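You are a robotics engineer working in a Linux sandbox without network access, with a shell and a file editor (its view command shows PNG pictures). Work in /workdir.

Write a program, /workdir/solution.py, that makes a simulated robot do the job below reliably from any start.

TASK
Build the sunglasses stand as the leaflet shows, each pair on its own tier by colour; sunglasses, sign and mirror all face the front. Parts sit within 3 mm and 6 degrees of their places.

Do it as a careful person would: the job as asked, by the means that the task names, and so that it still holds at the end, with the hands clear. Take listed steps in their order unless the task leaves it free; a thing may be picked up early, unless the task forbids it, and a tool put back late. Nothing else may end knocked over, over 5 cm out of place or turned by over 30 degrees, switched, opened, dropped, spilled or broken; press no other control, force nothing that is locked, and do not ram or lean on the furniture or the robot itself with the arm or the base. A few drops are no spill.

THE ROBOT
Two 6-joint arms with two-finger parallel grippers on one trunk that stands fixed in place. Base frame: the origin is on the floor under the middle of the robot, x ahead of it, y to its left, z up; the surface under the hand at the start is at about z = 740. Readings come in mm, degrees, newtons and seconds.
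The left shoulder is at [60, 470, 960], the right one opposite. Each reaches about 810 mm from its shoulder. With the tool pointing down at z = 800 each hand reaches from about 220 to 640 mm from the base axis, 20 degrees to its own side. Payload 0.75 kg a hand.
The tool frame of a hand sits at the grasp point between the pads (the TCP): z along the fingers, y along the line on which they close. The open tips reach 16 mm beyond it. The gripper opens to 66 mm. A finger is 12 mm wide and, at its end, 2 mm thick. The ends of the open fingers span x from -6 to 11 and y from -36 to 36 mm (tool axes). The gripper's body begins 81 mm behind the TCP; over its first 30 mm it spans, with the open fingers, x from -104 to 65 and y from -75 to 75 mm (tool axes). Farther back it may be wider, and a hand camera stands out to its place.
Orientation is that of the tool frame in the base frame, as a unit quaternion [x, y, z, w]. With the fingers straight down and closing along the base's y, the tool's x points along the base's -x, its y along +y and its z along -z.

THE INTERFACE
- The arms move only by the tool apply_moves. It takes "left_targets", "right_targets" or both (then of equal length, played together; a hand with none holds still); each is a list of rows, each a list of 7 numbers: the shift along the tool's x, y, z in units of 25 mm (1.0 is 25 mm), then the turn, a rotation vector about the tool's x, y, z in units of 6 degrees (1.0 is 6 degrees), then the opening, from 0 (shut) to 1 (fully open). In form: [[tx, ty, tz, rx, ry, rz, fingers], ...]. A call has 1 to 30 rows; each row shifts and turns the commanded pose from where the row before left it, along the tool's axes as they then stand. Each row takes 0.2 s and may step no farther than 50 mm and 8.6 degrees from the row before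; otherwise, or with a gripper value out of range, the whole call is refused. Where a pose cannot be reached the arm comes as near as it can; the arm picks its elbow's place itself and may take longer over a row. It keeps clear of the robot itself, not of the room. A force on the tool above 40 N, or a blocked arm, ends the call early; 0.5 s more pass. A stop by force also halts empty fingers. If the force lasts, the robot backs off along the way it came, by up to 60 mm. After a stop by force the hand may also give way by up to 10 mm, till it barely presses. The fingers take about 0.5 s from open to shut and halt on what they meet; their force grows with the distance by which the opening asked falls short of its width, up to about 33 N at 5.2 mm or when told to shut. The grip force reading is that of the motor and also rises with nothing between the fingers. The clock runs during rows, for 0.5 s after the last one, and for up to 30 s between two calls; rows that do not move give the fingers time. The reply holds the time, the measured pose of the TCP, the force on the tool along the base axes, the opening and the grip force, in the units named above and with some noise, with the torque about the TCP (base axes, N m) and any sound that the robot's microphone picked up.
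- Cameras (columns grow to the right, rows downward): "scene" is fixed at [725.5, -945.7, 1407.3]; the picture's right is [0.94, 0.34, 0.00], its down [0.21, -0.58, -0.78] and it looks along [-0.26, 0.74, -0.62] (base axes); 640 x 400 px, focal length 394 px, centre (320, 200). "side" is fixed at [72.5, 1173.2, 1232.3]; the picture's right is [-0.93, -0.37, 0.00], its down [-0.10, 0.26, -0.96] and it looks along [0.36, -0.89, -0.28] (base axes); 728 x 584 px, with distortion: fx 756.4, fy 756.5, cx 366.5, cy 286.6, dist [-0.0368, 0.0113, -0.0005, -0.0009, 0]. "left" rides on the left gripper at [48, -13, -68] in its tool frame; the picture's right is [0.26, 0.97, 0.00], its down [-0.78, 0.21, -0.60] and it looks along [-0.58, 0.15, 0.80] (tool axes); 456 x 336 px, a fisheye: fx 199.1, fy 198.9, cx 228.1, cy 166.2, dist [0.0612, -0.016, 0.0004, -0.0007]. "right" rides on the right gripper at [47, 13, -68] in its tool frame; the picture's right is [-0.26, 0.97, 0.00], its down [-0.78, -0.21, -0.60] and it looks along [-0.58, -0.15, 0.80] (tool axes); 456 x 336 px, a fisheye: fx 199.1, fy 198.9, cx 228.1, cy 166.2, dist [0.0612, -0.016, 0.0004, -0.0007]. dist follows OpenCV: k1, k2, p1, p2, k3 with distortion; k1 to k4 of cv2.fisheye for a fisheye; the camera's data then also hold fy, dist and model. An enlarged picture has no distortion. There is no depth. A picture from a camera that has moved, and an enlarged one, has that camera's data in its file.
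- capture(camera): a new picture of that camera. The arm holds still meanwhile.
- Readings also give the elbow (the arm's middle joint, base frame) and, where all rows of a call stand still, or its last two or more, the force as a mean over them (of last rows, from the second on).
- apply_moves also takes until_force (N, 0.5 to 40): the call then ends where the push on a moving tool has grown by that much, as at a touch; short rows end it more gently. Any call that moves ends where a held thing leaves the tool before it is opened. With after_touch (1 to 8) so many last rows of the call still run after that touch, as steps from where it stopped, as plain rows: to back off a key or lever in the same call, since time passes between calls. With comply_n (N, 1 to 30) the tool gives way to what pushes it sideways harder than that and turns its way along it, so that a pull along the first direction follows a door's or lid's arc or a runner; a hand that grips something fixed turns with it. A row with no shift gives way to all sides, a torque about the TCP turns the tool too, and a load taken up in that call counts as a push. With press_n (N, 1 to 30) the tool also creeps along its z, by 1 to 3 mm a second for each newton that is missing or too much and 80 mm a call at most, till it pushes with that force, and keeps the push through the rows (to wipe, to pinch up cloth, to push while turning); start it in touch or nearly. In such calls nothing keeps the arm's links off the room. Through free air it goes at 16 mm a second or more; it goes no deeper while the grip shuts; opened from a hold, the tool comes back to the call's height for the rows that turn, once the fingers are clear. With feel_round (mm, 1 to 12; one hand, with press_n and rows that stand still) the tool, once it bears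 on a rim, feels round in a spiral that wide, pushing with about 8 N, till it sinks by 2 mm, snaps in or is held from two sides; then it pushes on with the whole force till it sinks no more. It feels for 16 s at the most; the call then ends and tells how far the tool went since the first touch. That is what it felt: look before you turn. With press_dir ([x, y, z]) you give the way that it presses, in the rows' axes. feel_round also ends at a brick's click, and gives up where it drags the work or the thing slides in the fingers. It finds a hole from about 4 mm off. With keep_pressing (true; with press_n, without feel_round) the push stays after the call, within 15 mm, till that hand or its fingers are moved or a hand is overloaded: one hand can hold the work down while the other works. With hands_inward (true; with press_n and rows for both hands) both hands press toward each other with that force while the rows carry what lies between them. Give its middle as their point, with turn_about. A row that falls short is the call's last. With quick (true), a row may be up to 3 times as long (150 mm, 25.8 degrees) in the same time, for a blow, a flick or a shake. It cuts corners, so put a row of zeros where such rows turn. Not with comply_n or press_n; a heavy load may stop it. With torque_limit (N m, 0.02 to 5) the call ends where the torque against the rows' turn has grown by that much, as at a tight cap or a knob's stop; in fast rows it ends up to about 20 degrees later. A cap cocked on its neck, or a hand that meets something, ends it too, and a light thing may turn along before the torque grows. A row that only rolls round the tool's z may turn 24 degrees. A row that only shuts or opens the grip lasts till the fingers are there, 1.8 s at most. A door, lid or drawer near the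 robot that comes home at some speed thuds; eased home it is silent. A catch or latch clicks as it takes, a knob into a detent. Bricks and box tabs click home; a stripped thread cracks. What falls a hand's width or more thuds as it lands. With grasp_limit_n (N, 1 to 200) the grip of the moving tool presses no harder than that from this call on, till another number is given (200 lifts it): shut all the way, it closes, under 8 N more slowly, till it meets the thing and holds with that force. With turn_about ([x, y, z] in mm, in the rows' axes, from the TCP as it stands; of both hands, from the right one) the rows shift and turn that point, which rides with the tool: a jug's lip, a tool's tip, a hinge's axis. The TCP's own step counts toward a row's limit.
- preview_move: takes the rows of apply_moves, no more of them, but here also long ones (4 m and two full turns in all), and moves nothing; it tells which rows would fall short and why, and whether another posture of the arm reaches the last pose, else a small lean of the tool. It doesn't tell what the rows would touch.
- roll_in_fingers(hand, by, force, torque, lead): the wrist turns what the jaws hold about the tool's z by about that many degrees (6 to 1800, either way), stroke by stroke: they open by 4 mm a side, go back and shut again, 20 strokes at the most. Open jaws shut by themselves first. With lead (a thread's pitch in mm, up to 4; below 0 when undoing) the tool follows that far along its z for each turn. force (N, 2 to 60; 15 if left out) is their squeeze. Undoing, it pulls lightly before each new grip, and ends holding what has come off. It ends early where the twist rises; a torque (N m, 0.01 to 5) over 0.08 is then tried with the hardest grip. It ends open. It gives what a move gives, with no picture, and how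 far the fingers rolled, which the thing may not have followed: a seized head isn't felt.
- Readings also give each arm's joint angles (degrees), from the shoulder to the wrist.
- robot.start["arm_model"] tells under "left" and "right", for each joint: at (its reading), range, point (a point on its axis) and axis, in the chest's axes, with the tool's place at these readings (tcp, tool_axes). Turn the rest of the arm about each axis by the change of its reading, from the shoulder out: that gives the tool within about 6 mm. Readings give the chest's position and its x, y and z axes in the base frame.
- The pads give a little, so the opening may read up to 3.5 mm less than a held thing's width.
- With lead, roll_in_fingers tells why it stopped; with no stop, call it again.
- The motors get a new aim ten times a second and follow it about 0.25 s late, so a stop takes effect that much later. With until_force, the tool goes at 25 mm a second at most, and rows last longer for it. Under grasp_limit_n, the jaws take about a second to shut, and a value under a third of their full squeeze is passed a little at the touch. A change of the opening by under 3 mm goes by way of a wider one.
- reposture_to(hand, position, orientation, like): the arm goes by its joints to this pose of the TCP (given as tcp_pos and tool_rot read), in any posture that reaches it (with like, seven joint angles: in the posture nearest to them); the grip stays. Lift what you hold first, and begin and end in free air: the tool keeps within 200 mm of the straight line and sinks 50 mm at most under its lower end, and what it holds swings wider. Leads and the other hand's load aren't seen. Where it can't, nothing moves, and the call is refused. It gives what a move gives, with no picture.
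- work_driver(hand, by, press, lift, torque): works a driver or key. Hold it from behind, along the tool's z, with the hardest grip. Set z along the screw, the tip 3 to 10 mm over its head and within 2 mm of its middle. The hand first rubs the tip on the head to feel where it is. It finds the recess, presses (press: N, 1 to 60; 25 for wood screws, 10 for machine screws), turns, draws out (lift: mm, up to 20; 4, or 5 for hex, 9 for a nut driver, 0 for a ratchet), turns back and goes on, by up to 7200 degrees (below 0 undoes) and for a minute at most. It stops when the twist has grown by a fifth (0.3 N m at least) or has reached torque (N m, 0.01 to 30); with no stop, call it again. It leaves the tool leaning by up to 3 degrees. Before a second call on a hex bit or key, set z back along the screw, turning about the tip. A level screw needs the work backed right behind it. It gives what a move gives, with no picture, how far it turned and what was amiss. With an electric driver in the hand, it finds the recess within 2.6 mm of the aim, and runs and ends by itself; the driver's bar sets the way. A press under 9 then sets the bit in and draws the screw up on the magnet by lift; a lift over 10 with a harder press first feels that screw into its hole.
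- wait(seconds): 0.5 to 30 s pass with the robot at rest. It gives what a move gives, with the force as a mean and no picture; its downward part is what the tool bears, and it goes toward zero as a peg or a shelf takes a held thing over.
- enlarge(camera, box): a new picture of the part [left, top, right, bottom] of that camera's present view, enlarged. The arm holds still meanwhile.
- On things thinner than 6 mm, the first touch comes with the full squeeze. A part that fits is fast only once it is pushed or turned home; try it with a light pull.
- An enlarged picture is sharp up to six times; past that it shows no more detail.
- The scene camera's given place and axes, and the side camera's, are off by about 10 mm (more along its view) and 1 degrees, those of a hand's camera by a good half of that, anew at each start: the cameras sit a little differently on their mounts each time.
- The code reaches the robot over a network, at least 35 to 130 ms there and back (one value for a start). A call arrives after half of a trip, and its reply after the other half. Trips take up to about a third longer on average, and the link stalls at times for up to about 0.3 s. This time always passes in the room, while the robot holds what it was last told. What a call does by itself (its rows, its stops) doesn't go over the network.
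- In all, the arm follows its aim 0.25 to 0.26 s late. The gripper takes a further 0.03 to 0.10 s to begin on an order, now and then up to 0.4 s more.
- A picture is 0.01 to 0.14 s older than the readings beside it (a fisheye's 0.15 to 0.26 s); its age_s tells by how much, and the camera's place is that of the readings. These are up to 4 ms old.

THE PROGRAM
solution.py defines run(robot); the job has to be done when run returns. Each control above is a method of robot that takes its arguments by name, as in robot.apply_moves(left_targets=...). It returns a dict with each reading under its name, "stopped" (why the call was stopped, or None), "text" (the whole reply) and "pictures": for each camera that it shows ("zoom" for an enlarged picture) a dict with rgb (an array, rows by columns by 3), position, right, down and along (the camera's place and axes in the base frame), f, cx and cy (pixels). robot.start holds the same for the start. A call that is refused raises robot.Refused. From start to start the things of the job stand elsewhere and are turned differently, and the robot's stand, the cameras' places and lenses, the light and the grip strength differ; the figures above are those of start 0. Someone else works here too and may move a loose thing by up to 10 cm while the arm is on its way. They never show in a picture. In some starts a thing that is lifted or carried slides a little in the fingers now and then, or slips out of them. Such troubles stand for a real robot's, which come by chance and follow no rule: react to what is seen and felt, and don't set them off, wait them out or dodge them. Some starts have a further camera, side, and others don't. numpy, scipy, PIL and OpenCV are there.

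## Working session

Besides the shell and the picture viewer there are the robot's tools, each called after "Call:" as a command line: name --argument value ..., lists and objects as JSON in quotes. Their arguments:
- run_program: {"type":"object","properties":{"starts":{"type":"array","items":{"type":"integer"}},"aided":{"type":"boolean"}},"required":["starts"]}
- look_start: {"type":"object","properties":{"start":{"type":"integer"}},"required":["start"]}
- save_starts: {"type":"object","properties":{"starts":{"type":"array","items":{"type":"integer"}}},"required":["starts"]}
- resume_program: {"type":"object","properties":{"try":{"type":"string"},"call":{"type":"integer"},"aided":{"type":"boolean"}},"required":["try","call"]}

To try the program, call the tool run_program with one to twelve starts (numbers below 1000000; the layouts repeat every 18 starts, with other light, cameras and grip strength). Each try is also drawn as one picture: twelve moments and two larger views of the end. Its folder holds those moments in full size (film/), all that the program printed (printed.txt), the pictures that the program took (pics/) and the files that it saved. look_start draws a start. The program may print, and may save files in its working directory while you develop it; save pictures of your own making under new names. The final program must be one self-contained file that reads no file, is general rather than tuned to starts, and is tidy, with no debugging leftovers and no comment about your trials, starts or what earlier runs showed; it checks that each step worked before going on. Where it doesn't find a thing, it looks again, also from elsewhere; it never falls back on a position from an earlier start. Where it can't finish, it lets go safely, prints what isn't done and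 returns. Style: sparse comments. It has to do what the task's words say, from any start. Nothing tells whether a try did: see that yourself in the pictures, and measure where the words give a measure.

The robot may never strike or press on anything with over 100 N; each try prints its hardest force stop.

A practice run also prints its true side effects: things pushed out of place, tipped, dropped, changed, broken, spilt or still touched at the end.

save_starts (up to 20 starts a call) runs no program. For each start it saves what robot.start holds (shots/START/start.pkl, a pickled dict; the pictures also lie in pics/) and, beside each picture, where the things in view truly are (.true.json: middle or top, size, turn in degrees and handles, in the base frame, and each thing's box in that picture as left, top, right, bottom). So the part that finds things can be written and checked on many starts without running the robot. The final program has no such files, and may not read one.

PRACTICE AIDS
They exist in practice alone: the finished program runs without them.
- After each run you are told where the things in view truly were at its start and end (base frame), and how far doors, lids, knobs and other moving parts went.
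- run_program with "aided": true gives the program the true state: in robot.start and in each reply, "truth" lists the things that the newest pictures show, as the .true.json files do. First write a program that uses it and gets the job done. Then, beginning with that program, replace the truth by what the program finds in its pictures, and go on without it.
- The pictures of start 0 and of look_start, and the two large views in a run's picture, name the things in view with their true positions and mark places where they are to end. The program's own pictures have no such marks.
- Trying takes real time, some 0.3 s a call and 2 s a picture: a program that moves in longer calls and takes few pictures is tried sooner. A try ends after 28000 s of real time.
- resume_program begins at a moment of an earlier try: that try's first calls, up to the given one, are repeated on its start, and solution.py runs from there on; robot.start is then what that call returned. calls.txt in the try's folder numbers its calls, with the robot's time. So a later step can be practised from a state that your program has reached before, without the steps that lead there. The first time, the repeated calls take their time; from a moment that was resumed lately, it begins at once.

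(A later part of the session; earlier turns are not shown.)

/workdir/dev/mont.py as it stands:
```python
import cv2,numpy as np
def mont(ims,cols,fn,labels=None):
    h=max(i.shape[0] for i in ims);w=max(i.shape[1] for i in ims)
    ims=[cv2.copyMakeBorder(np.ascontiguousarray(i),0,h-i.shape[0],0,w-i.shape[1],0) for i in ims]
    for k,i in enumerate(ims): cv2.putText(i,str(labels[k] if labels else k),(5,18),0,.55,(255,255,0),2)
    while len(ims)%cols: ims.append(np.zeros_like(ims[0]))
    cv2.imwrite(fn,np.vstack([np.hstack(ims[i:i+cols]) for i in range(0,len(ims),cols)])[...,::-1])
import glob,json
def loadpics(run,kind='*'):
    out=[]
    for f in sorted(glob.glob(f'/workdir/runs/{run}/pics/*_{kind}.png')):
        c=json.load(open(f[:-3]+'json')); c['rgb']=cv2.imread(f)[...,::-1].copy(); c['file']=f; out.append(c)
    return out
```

```bash
cd /workdir/src; cat g_plan.py h_cell.py i_hands.py j_job.py
```

```text
from f_world import *  #D

# ---------------------------------------------------------------- room to move

FINGER = np.array([[x, y, z, r] for z, y, r, xs in (
    (14.5, 1.2, 1.5, (0, 3.3, 6.7)), (9, 2.9, 2.8, (-1.5, 3, 7.5)), (1, 4.9, 4, (-3, 2.5, 7.5)),
    (-10, 7.8, 6, (-5.5, 1.5, 8)), (-24, 11, 9.5, (-8, 8)), (-42, 13, 13, (-11, 10)), (-62, 13, 15, (-13, 12)))
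    for x in xs])
BODY = np.array([[x, y, -98, 18] for x in (-14, 14) for y in (-60, -30, 0, 30, 60)] + [
    [-80, -16, -130, 30], [-80, 16, -130, 30], [-48, 0, -135, 22], [38, 0, -100, 12], [0, 0, -140, 35], [0, 0, -190, 40]])
ROOM = np.array([[0, 0, 500, 120, 600, 500], [0, 0, TABLE - 500, 2000, 2000, 500]])


def spheres(arm, opening, load=None):
    """The hand, and the corners and edges of what it carries, as spheres in the tool's frame."""
    finger = FINGER + [0, opening / 2, 0, 0]
    balls = [finger, finger * [1, -1, 1, 1], BODY, [[*app(arm.mount, [0, 0, -9]), 17]]]
    if load:
        shape, T = load
        points = np.r_[shape.corners[:24], shape.edges[::max(1, len(shape.edges) // 70), :3]]
        balls.append(np.c_[app(T, points), np.zeros(len(points))])
    return np.vstack(balls)


class Obstacles:
    def __init__(self, things):
        """From (shape, pose) pairs."""
        self.frames = inv(np.concatenate([T @ shape.frames for shape, T in things] + [pose(ROOM[:, :3])]))
        self.halves = np.concatenate([shape.halves for shape, T in things] + [ROOM[:, 3:]])

    def distance(self, points, radii=0.0, table=True):
        """The least gap to any box, for each row of points."""
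        middle = points.reshape(-1, 3).mean(0)
        reach = norm(points - middle, axis=-1).max() + np.max(radii) + 50
        near = norm(np.maximum(abs(app(self.frames, middle[None])[:, 0]) - self.halves, 0), axis=1) < reach
        near[-1] = table
        if not near.any():
            return np.full(points.shape[:-2], 50.0)
        frames = self.frames[near].astype(np.float32)
        local = frames[:, :3, :3] @ points.reshape(-1, 3).T.astype(np.float32) + frames[:, :3, 3:]
        out = abs(local) - self.halves[near, :, None].astype(np.float32)
        gap = (np.sqrt((np.maximum(out, 0) ** 2).sum(1)) + np.minimum(out.max(1), 0)).min(0)
        return np.minimum((gap.reshape(points.shape[:-1]) - radii).min(-1), 50.0)

    def clearance(self, arm, q, balls, table=True):
        """The gap between the obstacles and the hand or forearm, for each posture."""
        _, places, _ = arm.chain(q + arm.error(q))
        forearm = np.linspace(places[..., 3, :], places[..., 2, :], 5, axis=-2)
        points = np.concatenate([app(arm.tool(q), balls[:, :3]), forearm], -2)
        return self.distance(points, np.r_[balls[:, 3], [38] * 5], table)


def reachable(arm, T):
    """The postures for these tool poses, and how much ease each has left (below 0: out of reach)."""
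    q = arm.joints(T)
    apart = norm(T[..., :2, 3] - arm.shoulder[:2], axis=-1)
    return q, np.minimum(arm.ease(q), (apart - 190) / 3)


def route(arm, goal, obstacles, balls):
    """Joint waypoints to the goal that keep well clear of things, lifting or drawing back the hand as needed."""
    nodes = [arm.q, goal]
    for T in arm.tool(np.array(nodes)):
        inward = unit((arm.shoulder - T[:3, 3]) * [1, 1, 0])
        shifts = [up * Z + back * inward for up, back in ((45, 0), (110, 0), (100, 60), (190, 110), (20, 130))]
        q, ease = reachable(arm, pose(shifts) @ T)
        nodes += list(q[ease > -4])
    nodes += [arm.home, np.r_[goal[0], arm.home[1:]], np.r_[arm.q[0], arm.home[1:]]]
    known = {}

    def length(i, j):
        return norm((nodes[i] - nodes[j]) * [1, 1, 1, 0.5, 0.5, 0.25]) + 6

    def risk(i, j):
        if (i, j) not in known:
            q = np.linspace(nodes[i], nodes[j], 3 + int(length(i, j) / 2.2))
            gap, tips = obstacles.clearance(arm, q, balls), arm.fk(q)[:, :3, 3]
            needed = np.minimum(22, np.min([g - 1 + 0.2 * norm(tips - p, axis=1) for g, p in ends], axis=0))
            known[i, j] = 12 * np.maximum(needed - gap, 0).max() + 1000 * (gap < np.minimum(needed - 2, 3)).any()
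        return known[i, j]

    ends = list(zip(obstacles.clearance(arm, np.array(nodes[:2]), balls), arm.fk(np.array(nodes[:2]))[:, :3, 3]))
    paths = [(0, *via, 1) for n in range(3) for via in itertools.permutations(range(2, len(nodes)), n)]
    best, chosen = 1000, None
    for cost, path in sorted((sum(length(*leg) for leg in itertools.pairwise(path)), path) for path in paths):
        for leg in itertools.pairwise(path):
            cost += risk(*leg) if cost < best else 0
        if cost < best:
            best, chosen = cost, path
    return chosen and [nodes[i] for i in chosen[1:]]


def pointing(yaw, tilt):
    """The tool's axes when it points down, leaning by tilt towards the heading yaw, with the camera trailing."""
    return spin(2, yaw) @ spin(1, -tilt) @ np.diag([-1.0, 1, -1])


def viewpoints(arm, target, distance, obstacles, balls, slope=0):
    """Postures from which the camera sees the target past the fingers, the steepest and easiest first."""
    turn, tilt, scale = lattice((0, -25, 25, -50, 50), (-10, 5, 20, 35, 50, 65), (1, 0.85, 1.2)).T
    R = pointing(heading(target - arm.shoulder) + turn, tilt)
    sight = unit([-0.24, 0.1 * arm.side, 1])
    T = pose(target - (R @ (arm.mount[:3, 3] + np.outer(distance * scale, sight))[..., None])[..., 0], R)
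    q, ease = reachable(arm, T)
    cost = abs(tilt + 14 - slope) + 0.3 * abs(turn) + 100 * abs(scale - 1) + 3 * np.maximum(8 - ease, 0)
    for i in np.argsort(cost):
        if ease[i] > 0 and obstacles.clearance(arm, q[i:i + 1], balls)[0] > 25:
            yield cost[i], q[i]


# ---------------------------------------------------------------- grips

ROUGH = 30
PINCHES = {  # where the pads meet the part, the axis along which they close, the width there, and a cost
    "plinth": [((0, 8, 30), X, 24, 0), ((0, 20, 50), X, 12, 25), ((0, 26, 62), Y, 22, 45)],
    "beam": [((0, 0, 7.5), X, 28, 0), ((0, 36, 7.5), X, 28, ROUGH), ((0, -36, 7.5), X, 28, ROUGH)],
    "temple bar": [((0, 0, 7.5), Y, 24, 0), ((35, 0, 7.5), Y, 24, ROUGH), ((-35, 0, 7.5), Y, 24, ROUGH)],
    "grooved bar": [((0, 0, 9), Y, 24, 0), ((35, 0, 9), Y, 24, ROUGH), ((-35, 0, 9), Y, 24, ROUGH)],
    "post": [((0, 0, 40), X, 24, 0), ((0, 0, 40), Y, 48, 6), ((0, 0, 74), X, 12, 20), ((0, 0, 74), Y, 22, 20)],
    "cap": [((0, 0, 40), Y, 37.7, 0), ((0, 0, 40), X, 51.7, 8)],
    "sign": [((0, 0, 19), Y, 5, 0)],
    "mirror": [((0, 0, 50), Y, 6.2, 0)],
    "yellow sunglasses": [((0, 0, 29.8), Y, 6, 0)],
    "teal sunglasses": [((0, 0, 29.4), Y, 6, 0)],
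    "pink sunglasses": [((0, 0, 31.3), Y, 6, 0)]}


class Grips:
    """All the ways to hold one kind of part: tool poses in its frame, leaning about the line between the pads."""

    def __init__(self, kind):
        rows = []
        for (point, axis, width, cost), side, tilt in itertools.product(PINCHES[kind], (1, -1), range(-99, 100, 9)):
            R = np.c_[np.cross(Z, side * axis), side * axis, -Z] @ spin(1, tilt)
            rows.append((pose(point - R @ PINCH, R), width, cost + 0.12 * abs(tilt) + 0.1 * abs(tilt - 20), cost))
        self.poses, self.widths, self.costs, kinds = (np.array(column) for column in zip(*rows))
        self.firm, self.openings = kinds != ROUGH, np.minimum(self.widths + 14, OPEN)


def access(arm, T, openings, obstacles, rise):
    """What it costs the open hand to go to each of these poses from above (infinite where it cannot)."""
    q, ease = reachable(arm, raised(T, np.array([0, 0.25, 0.6, 1])[:, None] * rise))
    ease, cost = ease.min(0), np.full(len(T), np.inf)
    usable = (ease > 0) & (abs(q[0] - q[-1]).max(1) < 50)
    for opening in set(openings[usable]):
        rows, balls = usable & (openings == opening), spheres(arm, opening)
        height = (app(T[rows], balls[:, :3])[..., 2] - balls[:, 3] * np.where(balls[:, 3] > 5, 1.25, 1)).min(1)
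        gap = obstacles.clearance(arm, q[:, rows], balls, False).min(0)
        cost[rows] = np.where((gap > 2) & (height > TABLE + 1), 2.5 * np.maximum(12 - gap, 0), np.inf)
    return cost + 1.5 * np.maximum(12 - ease, 0)
from g_plan import *  #D
import dbg  #D

# ---------------------------------------------------------------- looking and moving

class Cell(World):
    """The two arms at the table: they look, find things and move without touching them."""

    def __init__(self, robot):
        super().__init__([Arm(robot, "right"), Arm(robot, "left")])
        self.lost = []
        for arm in self.arms:
            arm.home = arm.ik(pose((310, arm.side * 540, 1040), pointing(arm.side * 15, 0)))

    def obstacles(self, *but, more=()):
        return Obstacles([(part.shape, part.T) for part in self.parts if not part.hand and part not in but] + [*more])

    def hand(self, arm):
        return spheres(arm, max(arm.opening, arm.width), arm.held and (arm.held.shape, arm.held.T))

    def travel(self, arm, goal):
        for other in self.arms:
            if other is not arm and abs(other.q - other.home).max() > 5 and goal is not arm.home:
                self.travel(other, other.home)
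        path = route(arm, goal, self.obstacles(), self.hand(arm))
        if not path:
            raise Trouble("no free way for the %s arm" % arm.name)
        if arm.move(path):
            raise Trouble("the %s arm was stopped on its way" % arm.name)

    def reach(self, arm, T, pace=0.5, step=12):
        """Moves the tool to the pose T in a straight line."""
        here = arm.tool()
        way = twist(inv(here) @ T)
        n = 1 + int(max(norm(way[:3]) / step, norm(way[3:]) / 4))
        q, ease = reachable(arm, np.array([here @ nudge(way * (i + 1) / n) for i in range(n)]))
        if ease.min() < -9:
            raise Trouble("out of the %s arm's reach" % arm.name)
        if arm.move(q, pace):
            raise Trouble("the %s arm was stopped" % arm.name)

    def look(self, arm, points, *first):
        """Takes a picture of these points and refines the poses of the known parts in it; tells which fitted."""
        pic = arm.zoom(points)
        self.age(arm)
        middle, fits, absent = np.mean(points, 0), {}, []
        nearest = sorted(self.parts, key=lambda p: norm(app(p.where(), p.shape.centre) - middle))
        for part in [*first, *(p for p in nearest if p not in first and p.hand in (None, arm))]:
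            cam = app(self.predict(arm, part)[0], part.shape.edges[::9, :3])
            if len(fits) < 7 and (pic.inside(pic.project(cam)) & (cam[:, 2] > 15)).mean() > 0.25 * (part not in first):
                fits[part] = fit = self.track(arm, pic, part)
                plain = fit.expected > 0.5 and np.median(cam[:, 2]) < 430 and part.kind not in ("holder", "leaflet")
                if plain and not (fit.good or part.built or part.hand) and fit.score < 0.3:
                    absent.append(part)
        dbg.looked(self, arm, pic, fits)  #D
        for part in absent:
            self.forget(part)
        if any(self.missing(kind) for kind in SHAPES):
            self.discover(arm, pic)
        return [part for part, fit in fits.items() if fit.good]

    def track(self, arm, pic, part):
        """Fits a part where it should be; failing that, a loose or held part is sought a little farther off."""
        fit = self.fit(arm, pic, part)
        if not fit.good and not part.built and (fit.expected > 0.4 or part.hand):
            before = self.cov.copy()
            self.blur([part], np.array([6, 1, 6, 4, 12, 3]) if part.hand else on_table(9, 7))
            wider = self.fit(arm, pic, part)
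            if wider.good and wider.score > 0.42:
                fit = wider
                dbg.log("  wider", part.kind)  #D
            else:
                self.cov = before
        if fit.good:
            self.absorb(arm, part, fit)
        return fit

    def forget(self, part):
        dbg.log("  forget", part.kind, part.where()[:3, 3])  #D
        self.lost.append(part.where()[:3, 3])
        self.parts.remove(part)

    def view(self, target, distance, slope=0, skip=0):
        """Takes the better placed arm to where it sees the target; tells which, or None."""
        obstacles = self.obstacles()
        options = [(cost + 15 * (arm.side * target[1] < 0), i, q) for i, arm in enumerate(self.arms) for cost, q in
                   itertools.islice(viewpoints(arm, target, distance, obstacles, self.hand(arm), slope), skip, skip + 1)]
        if not options:
            return None
        _, i, q = min(options, key=lambda option: option[0])
        self.travel(self.arms[i], q)
        return self.arms[i]

    def scan(self, target, distance=330, slope=0, skip=0, span=0.58):
        arm = self.view(target, distance, slope, skip)
        if arm:
            self.look(arm, target + span * distance * lattice((-1, 1), (-1, 1), (0,)) @ arm.camera()[:3, :3].T)

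    def discover(self, arm, pic):
        wanted = [(kind, pose((0, 0, HOLDER_TOP * (kind in SLOTS)))) for kind in SHAPES
                  if self.missing(kind) and kind != "holder"]
        found = self.search(arm, pic, wanted, lambda xy: (abs(xy - [540, -60]) < [340, 720]).all(1))
        for part in (part for part in found if part.kind in SLOTS):
            self.parts = [p for p in self.parts if p.kind != "holder"]
            holder = self.add("holder", part.T, np.ones(6))
            self.tie(holder, part, inv(SLOTS[part.kind]), on_table(0.5, 0.5))
            for kind in filter(self.missing, SLOTS):
                self.tie(self.add(kind, part.T, np.ones(6)), holder, SLOTS[kind], on_table(0.5, 0.5))
        dbg.found(self, arm, pic, found)  #D

    def survey(self):
        for arm in self.arms:
            for opening in (24, OPEN):
                arm.jaws(opening)
                self.locate_camera(arm, arm.enlarge([120, 60, 336, 276]))
        for x, y in [(360, 330), (380, 110), (560, 110), (560, 350)]:
            self.scan(np.array([x, y, TABLE + 15]))
        for y in (240, 450, 0, -250, -500):
            if self.missing("leaflet"):
                self.scan(np.array([740, y, TABLE + 130]), 500, 65, span=0.7)
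        for x, y in [(560, -110), (360, -130), (350, -350), (370, -550), (530, -520), (520, -320), (690, -520),
                     (690, -310), (690, -110)]:
            self.scan(np.array([x, y, TABLE + 15]))
        self.find_missing()

    def find_missing(self):
        """Looks for what is missing, first near where it was lost, then all over and from other sides."""
        spots = lattice((330, 490, 650), range(450, -601, -175), (TABLE + 15,))
        for distance, slope, skip in ((330, 0, 0), (300, 30, 1), (420, 50, 2)):
            near = self.lost[-1] if self.lost else np.array([400, 500, 0])
            for spot in [near * [1, 1, 0] + spots[0] * Z, *sorted(spots, key=lambda spot: norm((spot - near)[:2]))]:
                if not any(self.missing(kind) for kind in SHAPES):
                    return
                self.scan(spot, distance, slope, skip)
from h_cell import *  #D

# ---------------------------------------------------------------- picking and placing

GRIPS = {kind: Grips(kind) for kind in PINCHES}
HOVER = 55


class Hands(Cell):
    """Picks parts up, sets them down and fits them into one another."""

    def costs(self, part, T, obstacles, rise=HOVER):
        """What each grip of each arm costs on a part that lies at T."""
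        grips = GRIPS[part.kind]
        return np.array([access(arm, T @ grips.poses, grips.openings, obstacles, rise) for arm in self.arms]) + grips.costs

    def watch(self, arm, part, *others, around=None):
        points = app(part.where(), part.shape.corners)
        if around is not None:
            points = np.r_[points, app(around, lattice((-45, 45), (-45, 45), (-25, 10)))]
        return self.look(arm, points, part, *others)

    def pick(self, part, arm, g):
        grips, planned = GRIPS[part.kind], part.T
        grip, width, arm.opening = grips.poses[g], grips.widths[g], grips.openings[g]
        dbg.log("PICK", part.kind, arm.name, g, part.T[:3, 3], "tilt", np.degrees(np.arcsin(grip[2, 0])).round())  #D
        self.travel(arm, arm.joints(raised(part.T @ grip, HOVER)))
        self.blur([part], on_table(1, 1))
        if part not in self.watch(arm, part):
            raise Trouble("the %s is not where it was" % part.kind)
        if not np.isfinite(access(arm, (part.T @ grip)[None], grips.openings[[g]], self.obstacles(part), HOVER)[0]):
            raise Trouble("the %s has moved" % part.kind)
        self.reach(arm, raised(part.T @ grip, 25))
        self.reach(arm, raised(part.T @ grip, 5))
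        self.watch(arm, part)
        for _ in range(4):
            self.reach(arm, part.T @ grip)
            miss = app(inv(part.T) @ arm.tool(), PINCH) - app(grip, PINCH)
            dbg.log("  at grip", miss)  #D
            if norm(miss[:2]) < 2 and abs(miss[2]) < 1.2:
                break
        arm.jaws(0)
        dbg.log("  width", arm.width, width)  #D
        if not -4.5 < arm.width - width < 2 or arm.width < 1:
            arm.jaws(grips.openings[g])
            self.reach(arm, raised(arm.tool(), HOVER))
            raise Trouble("the fingers missed the %s" % part.kind)
        shift = app(inv(arm.tool()) @ part.T, app(grip, PINCH)) - PINCH
        self.put(part, pose(shift * [1, 0, 1]) @ inv(grip), np.array([1.5, 0.7, 1.5, 1.5, 2, 1]), arm)
        arm.held = part
        self.reach(arm, raised(arm.tool(), HOVER - 10))
        self.check_held(arm)
        dbg.log("  held", twist(pose(-PINCH) @ part.T @ grip @ pose(PINCH)))  #D

    def check_held(self, arm, *others, around=None):
        seen = self.watch(arm, arm.held, *others, around=around)
        if arm.held not in seen:
            raise Trouble("the %s does not show in the hand" % arm.held.kind)
        return seen

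    def carry(self, arm, goal, height, **options):
        self.reach(arm, goal @ pose(height * Z) @ inv(arm.held.T), **options)
        miss = twist(inv(goal) @ arm.held.where())
        dbg.log("  carry %.1f" % height, miss, arm.force)  #D
        return miss

    def release(self, arm, opening):
        part, T = arm.held, arm.held.where()
        arm.jaws(opening)
        arm.held = None
        self.put(part, T, np.array([2, 2, 2, 1, 1, 1.5]))
        return part

    def set_down(self, arm, goal, opening):
        self.travel(arm, arm.joints(raised(goal, 35) @ inv(arm.held.T)))
        self.blur([arm.held], np.array([0.7, 0.2, 0.7, 0.5, 1.5, 0.5]))
        self.check_held(arm)
        for height in (15, 4, -1.5):
            miss = self.carry(arm, goal, height, pace=0.2)
        if miss[2] > 0.8:
            self.carry(arm, goal, -3.5, pace=0.2)
        part = self.release(arm, opening)
        self.put(part, flat(*part.T[:2, 3], TABLE, heading(part.T[:3, 0])), on_table(3, 2))
        self.reach(arm, raised(arm.tool(), HOVER))
        self.watch(arm, part)

    def peek(self, arm, goal, height, parent):
        """The posture beside the goal from which the camera sees most of what is to take the held part."""
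        points = app(parent.T, parent.shape.edges[:, :3])
        points = points[np.argsort(norm(points - goal[:3, 3] - 15 * Z, axis=1))[:200:2]]
        shifts = np.r_[[0 * X], 45 * spin(2, np.arange(0, 360, 45))[:, :, 0]] + height * Z
        T = goal @ pose(shifts) @ inv(arm.held.T)
        q, ease = reachable(arm, T)
        solids = np.r_[moved(arm.held.shape.screen, arm.held.T), fingers(arm.width, -60).screen]
        shows = [1 - hidden(app(inv(t @ arm.eye()), points), moved(solids, inv(arm.eye()))).mean() for t in T]
        free = (ease > 0) & (self.obstacles().clearance(arm, q, self.hand(arm)) > 12)
        return q[np.argmax(np.where(free, shows, 0) + 0.05 * (np.arange(len(q)) == 0))]

    def insert(self, arm, parent, place, depth, opening):
        """Fits the held part at its place in the parent's frame."""
        part, stand = arm.held, [p for p in self.parts if p.built]
        self.travel(arm, self.peek(arm, parent.T @ place, depth + 28, parent))
        self.blur([part], np.array([0.7, 0.2, 0.7, 0.5, 1.5, 0.5]))
        self.blur(stand, on_table(1, 0.5))
        if parent not in self.check_held(arm, parent, around=parent.T @ place):
            raise Trouble("the %s does not show" % parent.kind)
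        self.carry(arm, parent.T @ place, depth + 24)
        for attempt in range(8):
            self.carry(arm, parent.T @ place, depth + 12, pace=0.2)
            self.check_held(arm, parent, around=parent.T @ place)
            for height in (7, 4, 2, 2, 2):
                miss = self.carry(arm, parent.T @ place, depth + height, pace=0.2)
                if height == 2 and norm(miss[:2]) < 0.5:
                    break
            miss = self.carry(arm, parent.T @ place, max(depth - 7, -1), pace=0.1, step=3)
            self.blur([part], np.array([0.3, 0.1, 0.3, 0.3, 0.7, 0.3]))
            self.blur(stand, on_table(0.5, 0.3))
            self.check_held(arm, parent, around=parent.T @ place)
            miss = twist(inv(parent.T @ place) @ part.where())
            dbg.log("  try", attempt, "seen", miss)  #D
            if miss[2] < depth - 2.5:
                break
        else:
            raise Trouble("the %s does not go in" % part.kind)
        for height in (-1, -3, -6):
            miss = self.carry(arm, parent.T @ place, height, pace=0.12, step=5)
            if miss[2] < 0.5:
                break
        self.release(arm, opening)
        self.reach(arm, raised(arm.tool(), 30))
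        self.blur(stand, on_table(1, 0.7))
        self.watch(arm, part, parent, around=parent.T @ place)
        miss = twist(inv(parent.T @ place) @ part.T)
        dbg.log("  RESULT", part.kind, attempt, miss)  #D
        self.tie(part, parent, place @ flat(0, 0, 0, miss[5]), np.array([0.2, 0.2, 0.1, 0.1, 0.1, 0.3]))
        part.built = True
        self.reach(arm, raised(arm.tool(), 30))
from i_hands import *  #D

# ---------------------------------------------------------------- the job

def stand_at(T):
    poses = [T]
    for _, parent, place, _ in STEPS[1:]:
        poses.append(poses[parent] @ pose(place))
    return [(SHAPES[step[0]], T) for step, T in zip(STEPS, poses)]


def turns(kind):
    return [np.eye(4), flat(0, 0, 0, 180)][:2 if SHAPES[kind].period == 180 else 1]


class Job(Hands):
    def __init__(self, robot):
        super().__init__(robot)
        self.stand, self.site = [], None

    def loose(self, kind=None):
        return [p for p in self.parts if not p.built and p.kind in PINCHES and kind in (None, p.kind)]

    def in_the_way(self, site):
        """The loose parts that stand on the site or too near it."""
        def gap(part):
            local = app(inv(site) @ part.T, part.shape.edges[::4, :3])
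            margin = np.where(local[:, 2] > 35, 45, 0)
            return (norm(np.maximum(abs(local[:, :2] - [0, 5]) - [62, 92], 0), axis=1) - margin).min()
        return [part for part in self.loose() if part.kind != "plinth" and gap(part) < 14]

    def choose_site(self):
        sites = [flat(x, y, TABLE, yaw) for x, y, yaw in lattice((345, 365, 385, 405), range(-120, 1, 20), (-98, -90, -82))]
        return min(sites, key=lambda T: len(self.in_the_way(T)) + norm(T[:2, 3] - [365, -65]) / 90 + abs(T[0, 0]) * 2)

    def shift(self, part, onward=None):
        """Moves a part to a free spot off the site from which it can be picked up for its onward way."""
        grips, others = GRIPS[part.kind], self.obstacles(part)
        taking = self.costs(part, part.T, others)
        later = self.obstacles(part, more=stand_at(self.site))
        spots = np.c_[RNG.uniform(300, 620, 1500), RNG.uniform(-680, 480, 1500), np.full(1500, TABLE)]
        spots = pose(spots, spin(2, RNG.uniform(0, 360, 1500)))
        outline = app(spots, part.shape.edges[::len(part.shape.edges) // 40, :3])
        room = later.distance(outline, table=False)
        far = norm(spots[:, :2, 3] - part.T[:2, 3], axis=1)
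        bound = 0.02 * far + 0.8 * (50 - room) + np.where((room > 20) & (outline[..., 0].min(1) > 255), 0, np.inf)
        best = (np.inf,)
        for i in np.argsort(bound)[:150]:
            if bound[i] + taking.min() > best[0] - 25:
                break
            there = self.costs(part, spots[i], later)
            cost = taking + there - grips.costs
            total = bound[i] + cost.min() + (there + (np.where(grips.firm, 0, np.inf) if onward is None else onward)).min()
            if total < best[0]:
                best = total, spots[i], *np.unravel_index(cost.argmin(), cost.shape)
        if not np.isfinite(best[0]):
            raise Trouble("no way to move the %s" % part.kind)
        _, spot, a, g = best
        dbg.log("SHIFT", part.kind, part.T[:2, 3], spot[:2, 3], round(best[0]))  #D
        self.pick(part, self.arms[a], g)
        self.set_down(self.arms[a], spot, grips.openings[g])

    def bring(self, kind, goal, depth):
        """Picks up a part of this kind so that it can go to the goal; tells the arm, the turn and the opening."""
        grips, turned = GRIPS[kind], turns(kind)
        for _ in range(3):
            options = []
            for part in self.loose(kind):
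                others = self.obstacles(part)
                placing = np.array([self.costs(part, goal @ turn, others, depth + 30) for turn in turned]) - grips.costs
                placing[..., ~grips.firm] = np.inf
                taking = self.costs(part, part.T, others)
                options.append(((taking + placing).min(), taking.min(), part, taking + placing, placing.min(0)))
            cost, _, part, total, placing = min(options, key=lambda option: option[:2])
            if cost < (placing + grips.costs).min() + 45:
                t, a, g = np.unravel_index(total.argmin(), total.shape)
                self.pick(part, self.arms[a], g)
                return self.arms[a], turned[t], grips.openings[g]
            self.shift(part, placing)
        raise Trouble("no way to bring the %s" % kind)

    def lay_plinth(self):
        self.site = self.choose_site()
        dbg.log("SITE", self.site[:2, 3], heading(self.site[:3, 0]), [p.kind for p in self.in_the_way(self.site)])  #D
        while self.in_the_way(self.site):
            self.shift(min(self.in_the_way(self.site), key=lambda p: self.costs(p, p.T, self.obstacles(p)).min()))
        arm, _, opening = self.bring("plinth", self.site, 0)
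        plinth = arm.held
        self.set_down(arm, self.site, opening)
        plinth.built = True
        self.stand.append(plinth)

    def add_part(self, kind, parent, place, depth):
        parent, plinth = self.stand[parent], self.stand[0]
        upright = next(turn for turn in (np.eye(4), flat(0, 0, 0, 180)) if (parent.T @ turn)[:3, 0] @ plinth.T[:3, 0] > 0)
        place = upright @ pose(place)
        place = place @ flat(0, 0, 0, np.clip(heading((inv(parent.T @ place) @ plinth.T)[:3, 0]), -0.5, 0.5))
        arm, turn, opening = self.bring(kind, parent.T @ place, depth)
        part = arm.held
        self.insert(arm, parent, place @ turn, depth, opening)
        self.stand.append(part)


def run(robot):
    job = Job(robot)
    try:
        job.survey()
        dbg.save(job, "survey")  #D
        job.lay_plinth()
        for step in STEPS[1:]:
            job.add_part(*step)
    except Trouble as trouble:
        print("Not done:", trouble)
    finally:  #D
        dbg.save(job)  #D
```

```bash
cd /workdir/dev; for f in fake.py extra.py chk.py mo.py off.py bb.py dv.py p2.py x1.py; do echo "### $f"; cat $f; done; cat ../solution.py
```

```text
### fake.py
from off import *
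import j_job as J, e_arm, traceback
e_arm.FRICTION[:]=0; e_arm.SAG[:]=0
NAME={'stand plinth':'plinth','tier beam':'beam','stand post':'post'}
class Robot(Stub):
    def __init__(s,st):
        super().__init__(st); s.T={n:pose(s.start[n+'_tcp_pos'],Rotation.from_quat(s.start[n+'_tool_rot']).as_matrix()) for n in('left','right')}; s.t=0; s.grab=0
    def apply_moves(s,left_targets=None,right_targets=None,**o):
        n='left' if left_targets else 'right'; rows=left_targets or right_targets; s.t+=.2*len(rows)+.7
        for r in rows: s.T[n]=s.T[n]@nudge(np.array(r[:6])*[25,25,25,6,6,6])
        return {n+'_tcp_pos':s.T[n][:3,3],n+'_tool_rot':Rotation.from_matrix(s.T[n][:3,:3]).as_quat(),n+'_grip_width':r[6]*66 or s.grab,n+'_force':[0,0,0],'stopped':None,'text':''}
class Fake(J.Job):
    def look(s,arm,points,*first): arm.robot.t+=1.5; return list(first)
    def pick(s,part,arm,g,*a):
        arm.robot.grab=J.GRIPS[part.kind].widths[g]-1; s.n+=1; s.note.append('%s%s%d'%(dbg.short(part.kind)[:4],arm.name[0].upper(),np.degrees(np.arcsin(J.GRIPS[part.kind].poses[g][2,0])).round())); return super().pick(part,arm,g,*a)
    def set_down(s,*a): s.note[-1]='('+s.note[-1]+')'; return super().set_down(*a)
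EXTRA=pickle.load(open('/workdir/dev/extra.pkl','rb')) if os.path.exists('/workdir/dev/extra.pkl') else {}
def make(st):
    W=Fake(Robot(st)); W.n=0; W.note=[]
    for t in truth(st):
        k=NAME.get(t['name'],t['name'])
        if 'sungl' in k: k={762:'yellow',761:'teal',763:'pink'}[round(t['centre'][2])]+' sunglasses'
        W.add(k,flat(*t['centre'][:2],TABLE,t['yaw']),on_table(1,1))
    for k,T in EXTRA[st%18].items(): W.add(k,T,on_table(1,1))
    return W
if __name__=='__main__':
    v=len(sys.argv)>2
    if not v: dbg.log=lambda *a:None
    for st in eval(sys.argv[1]):
        if st%18 not in EXTRA: continue
        W=make(st); t=time.time(); err=''
        try: W.build() if hasattr(W,'build') else (W.lay_plinth(),[W.add_part(*s) for s in STEPS[1:]])
        except Trouble as e: err='TROUBLE '+str(e)
        print(st,'cpu %.0f robot %.0f picks %d'%(time.time()-t,W.arms[0].robot.t,W.n),W.site[:2,3],err,' '.join(W.note),flush=True)
### extra.py
from off import *
fn='/workdir/dev/extra.pkl'; E=pickle.load(open(fn,'rb')) if os.path.exists(fn) else {}
for f in sorted(glob.glob('/workdir/runs/*/survey.pkl')):
    st=int(f.split('start')[1].split('/')[0])%18; d={k:T for k,T,_ in pickle.load(open(f,'rb'))['parts'] if k in('cap','sign','mirror','holder','leaflet')}
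    if len(d)==5: E[st]=d
pickle.dump(E,open(fn,'wb')); print(sorted(E))
### chk.py
from dv import *
NAME={'stand plinth':'plinth','tier beam':'beam','stand post':'post','show sunglasses':'sunglasses'}
def check(run,name='state',verbose=False):
    S=pickle.load(open(f'{run}/{name}.pkl','rb')); st=int(run.split('start')[-1]); tr=truth(st); used=set(); errs=[]; out=[]
    for k,T,b in S['parts']:
        c=app(T,SHAPES[k].centre*("sungl" not in k)); kk=k.split()[-1] if 'sungl' in k else k
        cand=[(norm(np.array(t['centre'][:2])-c[:2]),i) for i,t in enumerate(tr) if NAME.get(t['name'],t['name'])==kk]
        if not cand: out.append('%s%s y%.0f'%(k,c[:2].round(),heading(T[:3,0]))); continue
        d,i=min(cand); dy=(heading(T[:3,0])-tr[i]['yaw']+90)%180-90
        if d>15 or abs(dy)>5: out.append('BAD %s%s d%.0f dy%.0f'%(k,c[:2].round(),d,dy))
        else: used.add(i); errs.append([*(c[:2]-tr[i]['centre'][:2]),dy])
    miss=[(t['name'],np.round(t['centre'][:2])) for i,t in enumerate(tr) if i not in used]
    errs=np.array(errs); print(run.split('/')[-1],len(S['parts']),'mean',errs.mean(0),'sd',errs.std(0),'MISS',miss,out)
if __name__=='__main__':
    for r in sorted(glob.glob('/workdir/runs/%s_start*'%sys.argv[1])): check(r)
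### mo.py
import sys,glob,cv2; sys.path.insert(0,'/workdir/dev')
from mont import mont
# mo.py run cols scale n1 n2 ...
run,cols,sc=sys.argv[1],int(sys.argv[2]),float(sys.argv[3]); ims=[];lab=[]
for a in sys.argv[4:]:
    r=run
    if ':' in a: s,a=a.split(':'); r=run.split('_')[0]+'_start'+s
    for n in (range(int(a.split('-')[0]),int(a.split('-')[1])+1) if '-' in a else [int(a)]):
        im=cv2.imread('/workdir/runs/%s/o/%03d.jpg'%(r,n))
        if im is not None: ims.append(cv2.resize(im[...,::-1],None,fx=sc,fy=sc,interpolation=cv2.INTER_AREA if sc<1 else cv2.INTER_CUBIC)); lab.append(n)
mont(ims,cols,'/workdir/v/m.jpg',lab)
### off.py
import os; os.environ['OMP_NUM_THREADS']=os.environ['OPENBLAS_NUM_THREADS']='1'
from dv import *
import h_cell as h_job, dbg
class Stub:
    def __init__(s,st): s.start=pickle.load(open(f'/workdir/shots/{st%18}/start.pkl','rb'))
def zooms(run): return sorted(glob.glob(f'/workdir/runs/{run}/pics/*_zoom.png'))
def state(run,name='state'): return pickle.load(open(f'/workdir/runs/{run}/{name}.pkl','rb'))
def picture(run,L):
    f=zooms(run)[L.get('shot',L['n']+3)]; c=json.load(open(f[:-3]+'json')); c['rgb']=cv2.imread(f)[...,::-1].copy()
    return Picture(c,L['white'])
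def replay(run,n,S=None,cls=None):
    S=S or state(run); L=[l for l in S['looks'] if l['n']==n][0]
    W=(cls or h_job.Cell)(Stub(int(run.split('start')[-1]))); arm=[a for a in W.arms if a.name==L['arm']][0]
    arm.mount=L['eye']; arm.q=arm.ik(L['C']@inv(L['eye'])); arm.width=L['width']; W.cov*=.1**2
    for k,T,h,b,_ in L['parts']:
        p=W.add(k,T,on_table(1,.5)); p.built=b
        if h: W.put(p,inv(arm.tool())@T,np.array([1,1,1,1,1,1.]),arm); arm.held=p
    return W,arm,picture(run,L)
### bb.py
from off import *; import b_shape as B
def build(mk,p,ref=None):
    if ref is None:
        B.COUNTS.clear(); s=mk(type('g',(),p)).done(True); s.counts=list(B.COUNTS); return s
    B.FIX[:]=ref.counts; s=mk(type('g',(),p)).done(False); B.FIX.clear()
    E=s.edges[ref.keep]; foot=ref.edges[:,14]==0.3
    E[foot,:3]+=(E[foot,6:9]+E[foot,9:12])*E[foot,12:13]; E[foot,9:12]=Z;E[foot,12]=0; s.edges=E
    return s
def adjust(mk,p,names,views,sigmas=(4,3,3,2,2,1.5,1.5,1,1,1),prior=1.5,sd=(1,1,1,.3,.3,.3),shared=None):
    # views: [pic,T,screens]; optional shared: 6 sigmas of a pose error common to all views
    p=dict(p); p0=dict(p); k=len(names); T0=[v[1].copy() for v in views]; sh=np.zeros(6)
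    for sg in sigmas:
        s=build(mk,p); alt=[build(mk,{**p,n:p[n]+.02},s) for n in names]
        N=k+6*len(views)+6; H=np.zeros((N,N)); g=np.zeros(N); sc=[]
        for i,v in enumerate(views):
            pic,T,scr=v; tr=Trace(pic,s,T,scr,int(3*sg+3),900); eye=inv(T)[:3,3]; sl=slice(k+6*i,k+6*i+6)
            if tr.n>5:
                J=np.zeros((tr.n,N))
                for j,a in enumerate(alt): J[:,j]=((pic.project(app(T,outline(a,eye)[0][tr.rows]))-tr.uv)*tr.normal).sum(1)/.02
                J[abs(J)>90]=0; J[:,sl]=tr.slope
                r,w=tr.match(np.zeros(tr.n),sg); w=w*.3/sg**2; H+=(J.T*w)@J; g+=(J.T*w)@r; sc.append(tr.score(np.zeros(tr.n)))
            A=np.zeros((6,N)); A[:,sl]=np.eye(6); A[:,-6:]=-np.eye(6); Wt=np.diag(1/np.array(sd)**2.)
            H+=A.T@Wt@A; g+=A.T@Wt@twist(inv(T)@T0[i]@nudge(sh))
        Ws=np.diag(1/np.array(shared if shared is not None else [1e-3]*6)**2.); H[-6:,-6:]+=Ws; g[-6:]-=Ws@sh
        pr=np.array([.05 if n.endswith('_') else 1 for n in names])*prior
        H[:k,:k]+=np.diag(1/pr**2); g[:k]+=np.array([p0[n]-p[n] for n in names])/pr**2
        d=np.linalg.solve(H,g)*1.2; sh+=d[-6:]
        for j,n in enumerate(names): p[n]+=d[j]
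        for i,v in enumerate(views): v[1]=v[1]@nudge(d[k+6*i:k+6*i+6])
    s=np.sqrt(np.diag(np.linalg.inv(H)))
    print(' '.join(f'{n}={p[n]:.2f}({s[j]:.2f})' for j,n in enumerate(names)),'score',np.percentile(sc,[10,50,90]).round(2),len(sc),'shared',sh)
    return p
def show(s,views,fn,cols=4,k=1,crop=0):
    ims=[]
    for v in views:
        kk=k
        if crop:
            uv=v[0].project(app(v[1],s.corners)); lo=np.clip(uv.min(0)-8,0,440).astype(int); hi=np.clip(uv.max(0)+8,16,456).astype(int); kk=max(1,int(crop/(hi-lo).max()))
        im=cv2.resize(v[0].rgb,None,fx=kk,fy=kk,interpolation=cv2.INTER_CUBIC); draw(im,v[0],s,v[1],v[2],k=kk)
        ims.append(im[lo[1]*kk:hi[1]*kk,lo[0]*kk:hi[0]*kk] if crop else im)
    if fn: mont(ims,cols,fn)
    return ims
def views_of(kind,runs,most=24,built=None,held=None):
    out=[]
    for run in runs:
        S=state(run)
        for L in S['looks']:
            for i,(k,T,h,b,(sc,n)) in enumerate(L['parts']):
                Tc=inv(L['C'])@T
                if k==kind and sc>.3 and n>100 and built in(None,b) and held in(None,h): out.append((L['f'][0]/norm(Tc[:3,3])*min(n,300)**.5,run,L,Tc,i))
    out.sort(key=lambda o:-o[0])
    return [[picture(run,L),Tc,np.concatenate([moved(fingers(L['width'],-60).screen,inv(L['eye']))]+[moved(SHAPES[q[0]].screen,inv(L['C'])@q[1]) for j,q in enumerate(L['parts']) if j!=i])] for _,run,L,Tc,i in out[:most]]
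def runs(n): return [r.split('/')[-1] for r in sorted(glob.glob('/workdir/runs/%03d_start*'%n)) if os.path.exists(r+'/state.pkl')]
### dv.py
import sys,pickle,time,json,glob; sys.path[:0]=['/workdir/src','/workdir/dev']
from f_world import *
from mont import *
np.set_printoptions(precision=2,suppress=True,linewidth=170)
def draw(im,pic,shape,T,screens=None,col=(255,0,0),k=1):
    tr=Trace(pic,shape,T,np.zeros((0,6,4)) if screens is None else screens,3,3000)
    for (u,v),c in zip(tr.uv,tr.contour): cv2.circle(im,(int(round(((u+.5)*k-.5)*8)),int(round(((v+.5)*k-.5)*8))),5,col if c else (0,255,255),-1,cv2.LINE_AA,3)
def overlay(W,arm,pic,k=1):
    im=cv2.resize(pic.rgb,None,fx=k,fy=k,interpolation=cv2.INTER_CUBIC)
    for p in W.parts:
        if p.hand in(None,arm): draw(im,pic,p.shape,W.predict(arm,p)[0],W.screens(arm,p),k=k)
    return im
def truth(st):
    d={}
    for f in glob.glob(f'/workdir/shots/{st%18}/pics/*.true.json'):
        j=json.load(open(f)); j=j if isinstance(j,list) else j.get('things',j)
        for t in j: d[t['name'],tuple(t.get('centre',[0]))]=t
    return list(d.values())
### p2.py
from off import *
from j_job import *
W=h_job.Cell(Stub(0))
for st in range(18):
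    t=[t for t in truth(st) if 'plinth' in t['name']][0]
    S=stand_at(flat(*t['centre'][:2],TABLE,t['yaw'])); row=[]
    for i,(k,par,pl,d) in enumerate(STEPS):
        if not i: continue
        ob=Obstacles(S[:i]); g=GRIPS[k]; s=''
        for arm in W.arms:
            c=(access(arm,S[i][1]@g.poses,g.openings,ob,d+15)); ok=np.isfinite(c)&g.firm
            tl=np.abs(np.degrees(np.arctan2(g.poses[:,2,0],-g.poses[:,2,2])))
            s+='%d'%min(9,tl[ok].min()/9+.1) if ok.any() else '-'
        row.append(dbg.short(k)[:2]+s)
    print('%2d'%st,'%4d %4d %4d'%(*t['centre'][:2],t['yaw']),' '.join(row))
### x1.py
from j_job import *
def run(robot):
    job=Job(robot); job.survey(); dbg.save(job,'survey')
    for kind,d in (('yellow sunglasses',170),('teal sunglasses',170),('pink sunglasses',170),('sign',150),('beam',130),('plinth',200)):
        p=job.loose(kind)[0]
        for slope,skip in ((0,0),(50,0)):
            try: arm=job.view(app(p.T,p.shape.centre),d*1.3,slope,skip)
            except Trouble: continue
            if arm: job.watch(arm,p)
    dbg.save(job)
import os, sys
os.environ['OMP_NUM_THREADS']=os.environ['OPENBLAS_NUM_THREADS']='1'
sys.path[:0]=['/workdir/src','/workdir/dev']
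from x1 import run
```

```bash
cd /workdir/dev; export OMP_NUM_THREADS=1 OPENBLAS_NUM_THREADS=1; python chk.py 013; python extra.py; ls ../runs/013_start30 ../runs/013_start30/pics | head -30
```

```text
013_start22 21 mean [ 3.7  -5.62 -0.19] sd [1.38 1.77 0.33] MISS [] ['mirror[596. 401.] y-109', 'holder[572. 409.] y-109', 'sign[548. 417.] y-109', 'leaflet[774. 355.] y-101', 'cap[ 397. -358.] y4']
013_start30 21 mean [-2.08  0.53 -0.04] sd [0.96 1.62 0.22] MISS [] ['mirror[576. 341.] y-61', 'sign[531. 316.] y119', 'holder[510. 303.] y119', 'leaflet[792. 169.] y-89', 'cap[ 430. -312.] y-99']
013_start31 21 mean [ 2.35 -4.89 -0.21] sd [1.19 2.12 0.27] MISS [] ['sign[438. 363.] y-84', 'mirror[489. 368.] y-84', 'holder[464. 365.] y-84', 'leaflet[720. 343.] y-92', 'cap[ 708. -241.] y157']
013_start32 21 mean [ 5.93 -5.95 -0.52] sd [2.81 2.86 0.31] MISS [] ['mirror[561. 372.] y-82', 'holder[536. 369.] y-82', 'sign[511. 366.] y-83', 'leaflet[769. 330.] y-94', 'cap[ 425. -329.] y-141']
013_start33 21 mean [0.12 2.98 0.25] sd [1.68 1.45 0.35] MISS [] ['mirror[512. 280.] y-66', 'holder[489. 270.] y-66', 'sign[466. 260.] y-66', 'leaflet[734. 261.] y-94', 'cap[ 310. -453.] y62']
013_start34 21 mean [ 0.57 -3.69 -0.05] sd [0.71 2.15 0.29] MISS [] ['mirror[617. 333.] y-107', 'holder[593. 340.] y-106', 'sign[568. 347.] y-107', 'leaflet[795. 166.] y-83', 'cap[ 606. -360.] y96']
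013_start35 21 mean [11.89 -1.03 -0.33] sd [0.81 1.61 0.25] MISS [] ['leaflet[821. 173.] y-93', 'cap[ 338. -475.] y175', 'mirror[685. 144.] y-100', 'holder[660. 148.] y-100', 'sign[636. 153.] y-100']
[0, 1, 2, 3, 4, 5, 6, 7, 8, 9, 10, 11, 12, 13, 14, 15, 16, 17]
../runs/013_start30:
calls.txt
film
film.png
log.txt
o
pics
printed.txt
solution.py
state.pkl
survey.pkl

../runs/013_start30/pics:
000_left.json
000_left.png
000_right.json
000_right.png
000_scene.json
000_scene.png
000_side.json
000_side.png
002_zoom.json
002_zoom.png
004_zoom.json
004_zoom.png
006_zoom.json
006_zoom.png
009_zoom.json
009_zoom.png
013_zoom.json
```

```bash
cd /workdir/dev; cut -c1-260 ../runs/013_start30/log.txt | head -40
```

```text
  14 L1 l 
  15   found post[393. 347.] 0.56 yellow[299. 373.] 0.68
  15   tried post[391. 330.][0.56 0.51 0.98] post[391. 332.][0.38 0.36 0.95] post[407. 334.][0.27 0.13 0.89] post[378. 327.][0.34 0.07 0.95] mirror[360. 313.][0.31 0.32 0.55] yellow[297. 356.][0.68 0.58 0.71] pink[446. 171.][0.57 0.53 0.50]
  19 L2 l 
  21   found plinth[440.  30.] 0.60 gbar[605.  68.] 0.66 teal[304. 153.] 0.59 pink[451. 191.] 0.65
  21   tried plinth[441.  25.][0.60 0.55 0.98] plinth[389.  30.][0.28 0.12 0.83] beam[ 403. -107.][0.59 0.41 0.91] beam[ 446. -119.][0.33 0.34 0.70] tbar[ 396. -107.][0.43 0.44 0.94] tbar[ 376. -105.][0.27 0.23 0.99] gbar[604.  63.][0.66 0.54 0.86] gbar[617.  
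  27 L3 l gbar[0.68 0.64 0.89 n407 s1.0] pink[0.58 0.46 0.61 n500 s1.1] plinth[0.61 0.57 0.97 n442 s1.9]
  28   found 
  28   tried 
  31 L4 l pink[0.68 0.52 0.64 n335 s0.7]
  32   found mirror[577. 341.] 0.51 sign[533. 316.] 0.46
  32   tried sign[533. 316.][0.46 0.35 0.96] sign[527. 326.][0.35 0.09 0.85] mirror[577. 342.][0.51 0.43 0.91]
  37 L5 l mirror[0.58 0.52 0.92 n235 s0.7] sign[0.60 0.40 0.45 n90 s0.7] gbar[0.63 0.62 0.90 n397 s0.4]
  37   found leaflet[720. 168.] 0.77
  37   tried gbar[594. -92.][0.28 0.30 0.50] leaflet[720. 168.][0.76 0.64 0.99] leaflet[720. 168.][0.77 0.64 0.99] leaflet[720. 169.][0.76 0.64 0.99] leaflet[779. 174.][0.46 0.31 0.91]
  45 L6 r gbar[0.65 0.62 0.93 n224 s1.0] plinth[0.60 0.58 0.99 n388 s1.8] leaflet[0.79 0.64 0.97 n29 s1.5]
  46   found post[573. -80.] 0.69 gbar[ 551. -199.] 0.70 gbar[ 685. -279.] 0.65
  46   tried beam[ 396. -108.][0.56 0.44 0.90] beam[ 388. -105.][0.42 0.19 0.88] tbar[396. -99.][0.27 0.27 0.93] gbar[ 554. -199.][0.70 0.65 0.93] gbar[ 564. -215.][0.49 0.12 0.81] gbar[ 691. -279.][0.65 0.47 0.91] gbar[ 546. -182.][0.51 0.16 0.81] post[577. -
  51 L7 r plinth[0.62 0.56 0.97 n500 s1.5] gbar[0.66 0.55 0.94 n329 s0.9] post[0.67 0.57 0.97 n118 s0.4] teal[0.73 0.55 0.72 n59 s1.1]
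  52   found post[279. -66.] 0.63 beam[ 399. -105.] 0.64 beam[ 363. -204.] 0.55
  52   tried beam[ 363. -203.][0.55 0.47 0.96] beam[ 400. -104.][0.64 0.50 0.93] beam[ 448. -121.][0.36 0.24 0.86] beam[ 388. -100.][0.49 0.23 0.89] beam[ 416. -110.][0.43 0.20 0.79] tbar[ 368. -203.][0.35 0.29 0.77] tbar[ 400. -106.][0.39 0.32 0.82] tbar[ 344
  57 L8 r beam[0.49 0.44 0.92 n298 s0.8] !beam[0.00 0.00 0.00 n0 s0.0] gbar[0.67 0.65 0.92 n386 s0.5]
  58   found cap[ 433. -311.] 0.70 tbar[ 551. -370.] 0.72 beam[ 343. -378.] 0.71 tbar[ 486. -370.] 0.61
  58   tried beam[ 342. -378.][0.71 0.50 0.92] tbar[ 485. -371.][0.61 0.60 0.93] tbar[ 550. -371.][0.72 0.63 0.87] tbar[ 486. -390.][0.39 0.16 0.74] tbar[ 551. -390.][0.53 0.15 0.87] cap[ 432. -312.][0.70 0.56 0.99]
  62 L9 r beam[0.63 0.52 0.94 n294 s1.5] tbar[0.66 0.54 0.83 n88 s1.0] !tbar[0.00 0.00 0.00 n0 s0.0]
  62   found 
  62   tried 
  67 L10 r tbar[0.71 0.50 0.99 n259 s1.2] tbar[0.77 0.47 0.98 n195 s1.1]
  67   found tbar[ 658. -407.] 0.72
  67   tried tbar[ 658. -408.][0.72 0.63 0.91] tbar[ 631. -380.][0.35 0.07 0.76]
  70 L11 r tbar[0.71 0.54 0.98 n338 s1.4] tbar[0.83 0.53 0.99 n235 s0.7] cap[0.76 0.51 0.96 n194 s0.6] gbar[0.69 0.56 0.90 n389 s0.8] tbar[0.67 0.52 0.94 n130 s0.7] gbar[0.61 0.58 0.93 n443 s1.3] beam[0.41 0.39 0.90 n229 s1.1]
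  73 L12 r tbar[0.76 0.67 0.89 n316 s1.2]
  77 L13 r gbar[0.62 0.60 0.94 n443 s1.1] tbar[0.60 0.55 0.97 n373 s2.4] tbar[0.84 0.51 0.97 n101 s0.6] gbar[0.68 0.46 0.91 n252 s0.6]
  80 L14 r post[0.71 0.59 0.99 n196 s1.1] gbar[0.68 0.61 0.91 n276 s0.9] gbar[0.62 0.57 0.84 n213 s1.0]
  85 L15 l yellow[0.55 0.52 0.63 n500 s2.2] post[0.59 0.51 0.97 n127 s1.4]
  90 L16 l yellow[0.42 0.34 0.69 n500 s1.8] post[0.75 0.63 0.98 n225 s1.0] !holder[0.09 0.11 0.93 n94 s0.2] teal[0.66 0.53 0.63 n119 s0.5] !sign[0.00 0.00 0.00 n0 s0.0] pink[0.60 0.54 0.78 n396 s1.7] plinth[0.52 0.37 0.81 n30 s0.1]
  93 L17 l teal[0.50 0.51 0.87 n500 s1.5] pink[0.66 0.51 0.87 n254 s1.9]
  97 L18 l teal[0.54 0.47 0.84 n500 s2.4] plinth[0.62 0.58 0.98 n404 s1.8] pink[0.59 0.47 0.86 n324 s1.9] beam[0.71 0.56 0.97 n132 s0.7]
 101 L19 l pink[0.51 0.44 0.71 n500 s1.3] !holder[0.07 0.09 0.96 n61 s0.3]
 104 L20 l pink[0.43 0.34 0.62 n500 s1.4] !holder[0.10 0.06 0.77 n81 s0.5] plinth[0.63 0.51 0.63 n94 s1.5] gbar[0.70 0.65 0.95 n387 s1.1]
```

```bash
cd /workdir/dev; python mo.py 013_start30 3 1.2 4 5 21 22; cut -c1-200 ../runs/013_start30/log.txt | sed -n 41,60p
```

```text
 108 L21 l sign[0.59 0.50 0.97 n96 s0.9] !holder[0.15 0.07 0.98 n58 s0.1]
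 112 L22 l sign[0.63 0.55 0.35 n124 s1.0] !holder[0.20 0.18 0.91 n36 s0.1]
 118 L23 r beam[0.57 0.46 0.92 n324 s1.2]
 122 L24 r beam[0.48 0.37 0.95 n466 s1.2] plinth[0.58 0.50 0.99 n147 s0.7]
 130 L25 l plinth[0.57 0.53 0.99 n500 s1.3] beam[0.68 0.54 0.91 n248 s0.9] gbar[0.66 0.56 0.88 n253 s0.9]
 133 L26 l plinth[0.57 0.47 0.97 n500 s0.9] beam[0.66 0.52 0.91 n327 s0.8] gbar[0.57 0.49 0.87 n219 s0.5]
```

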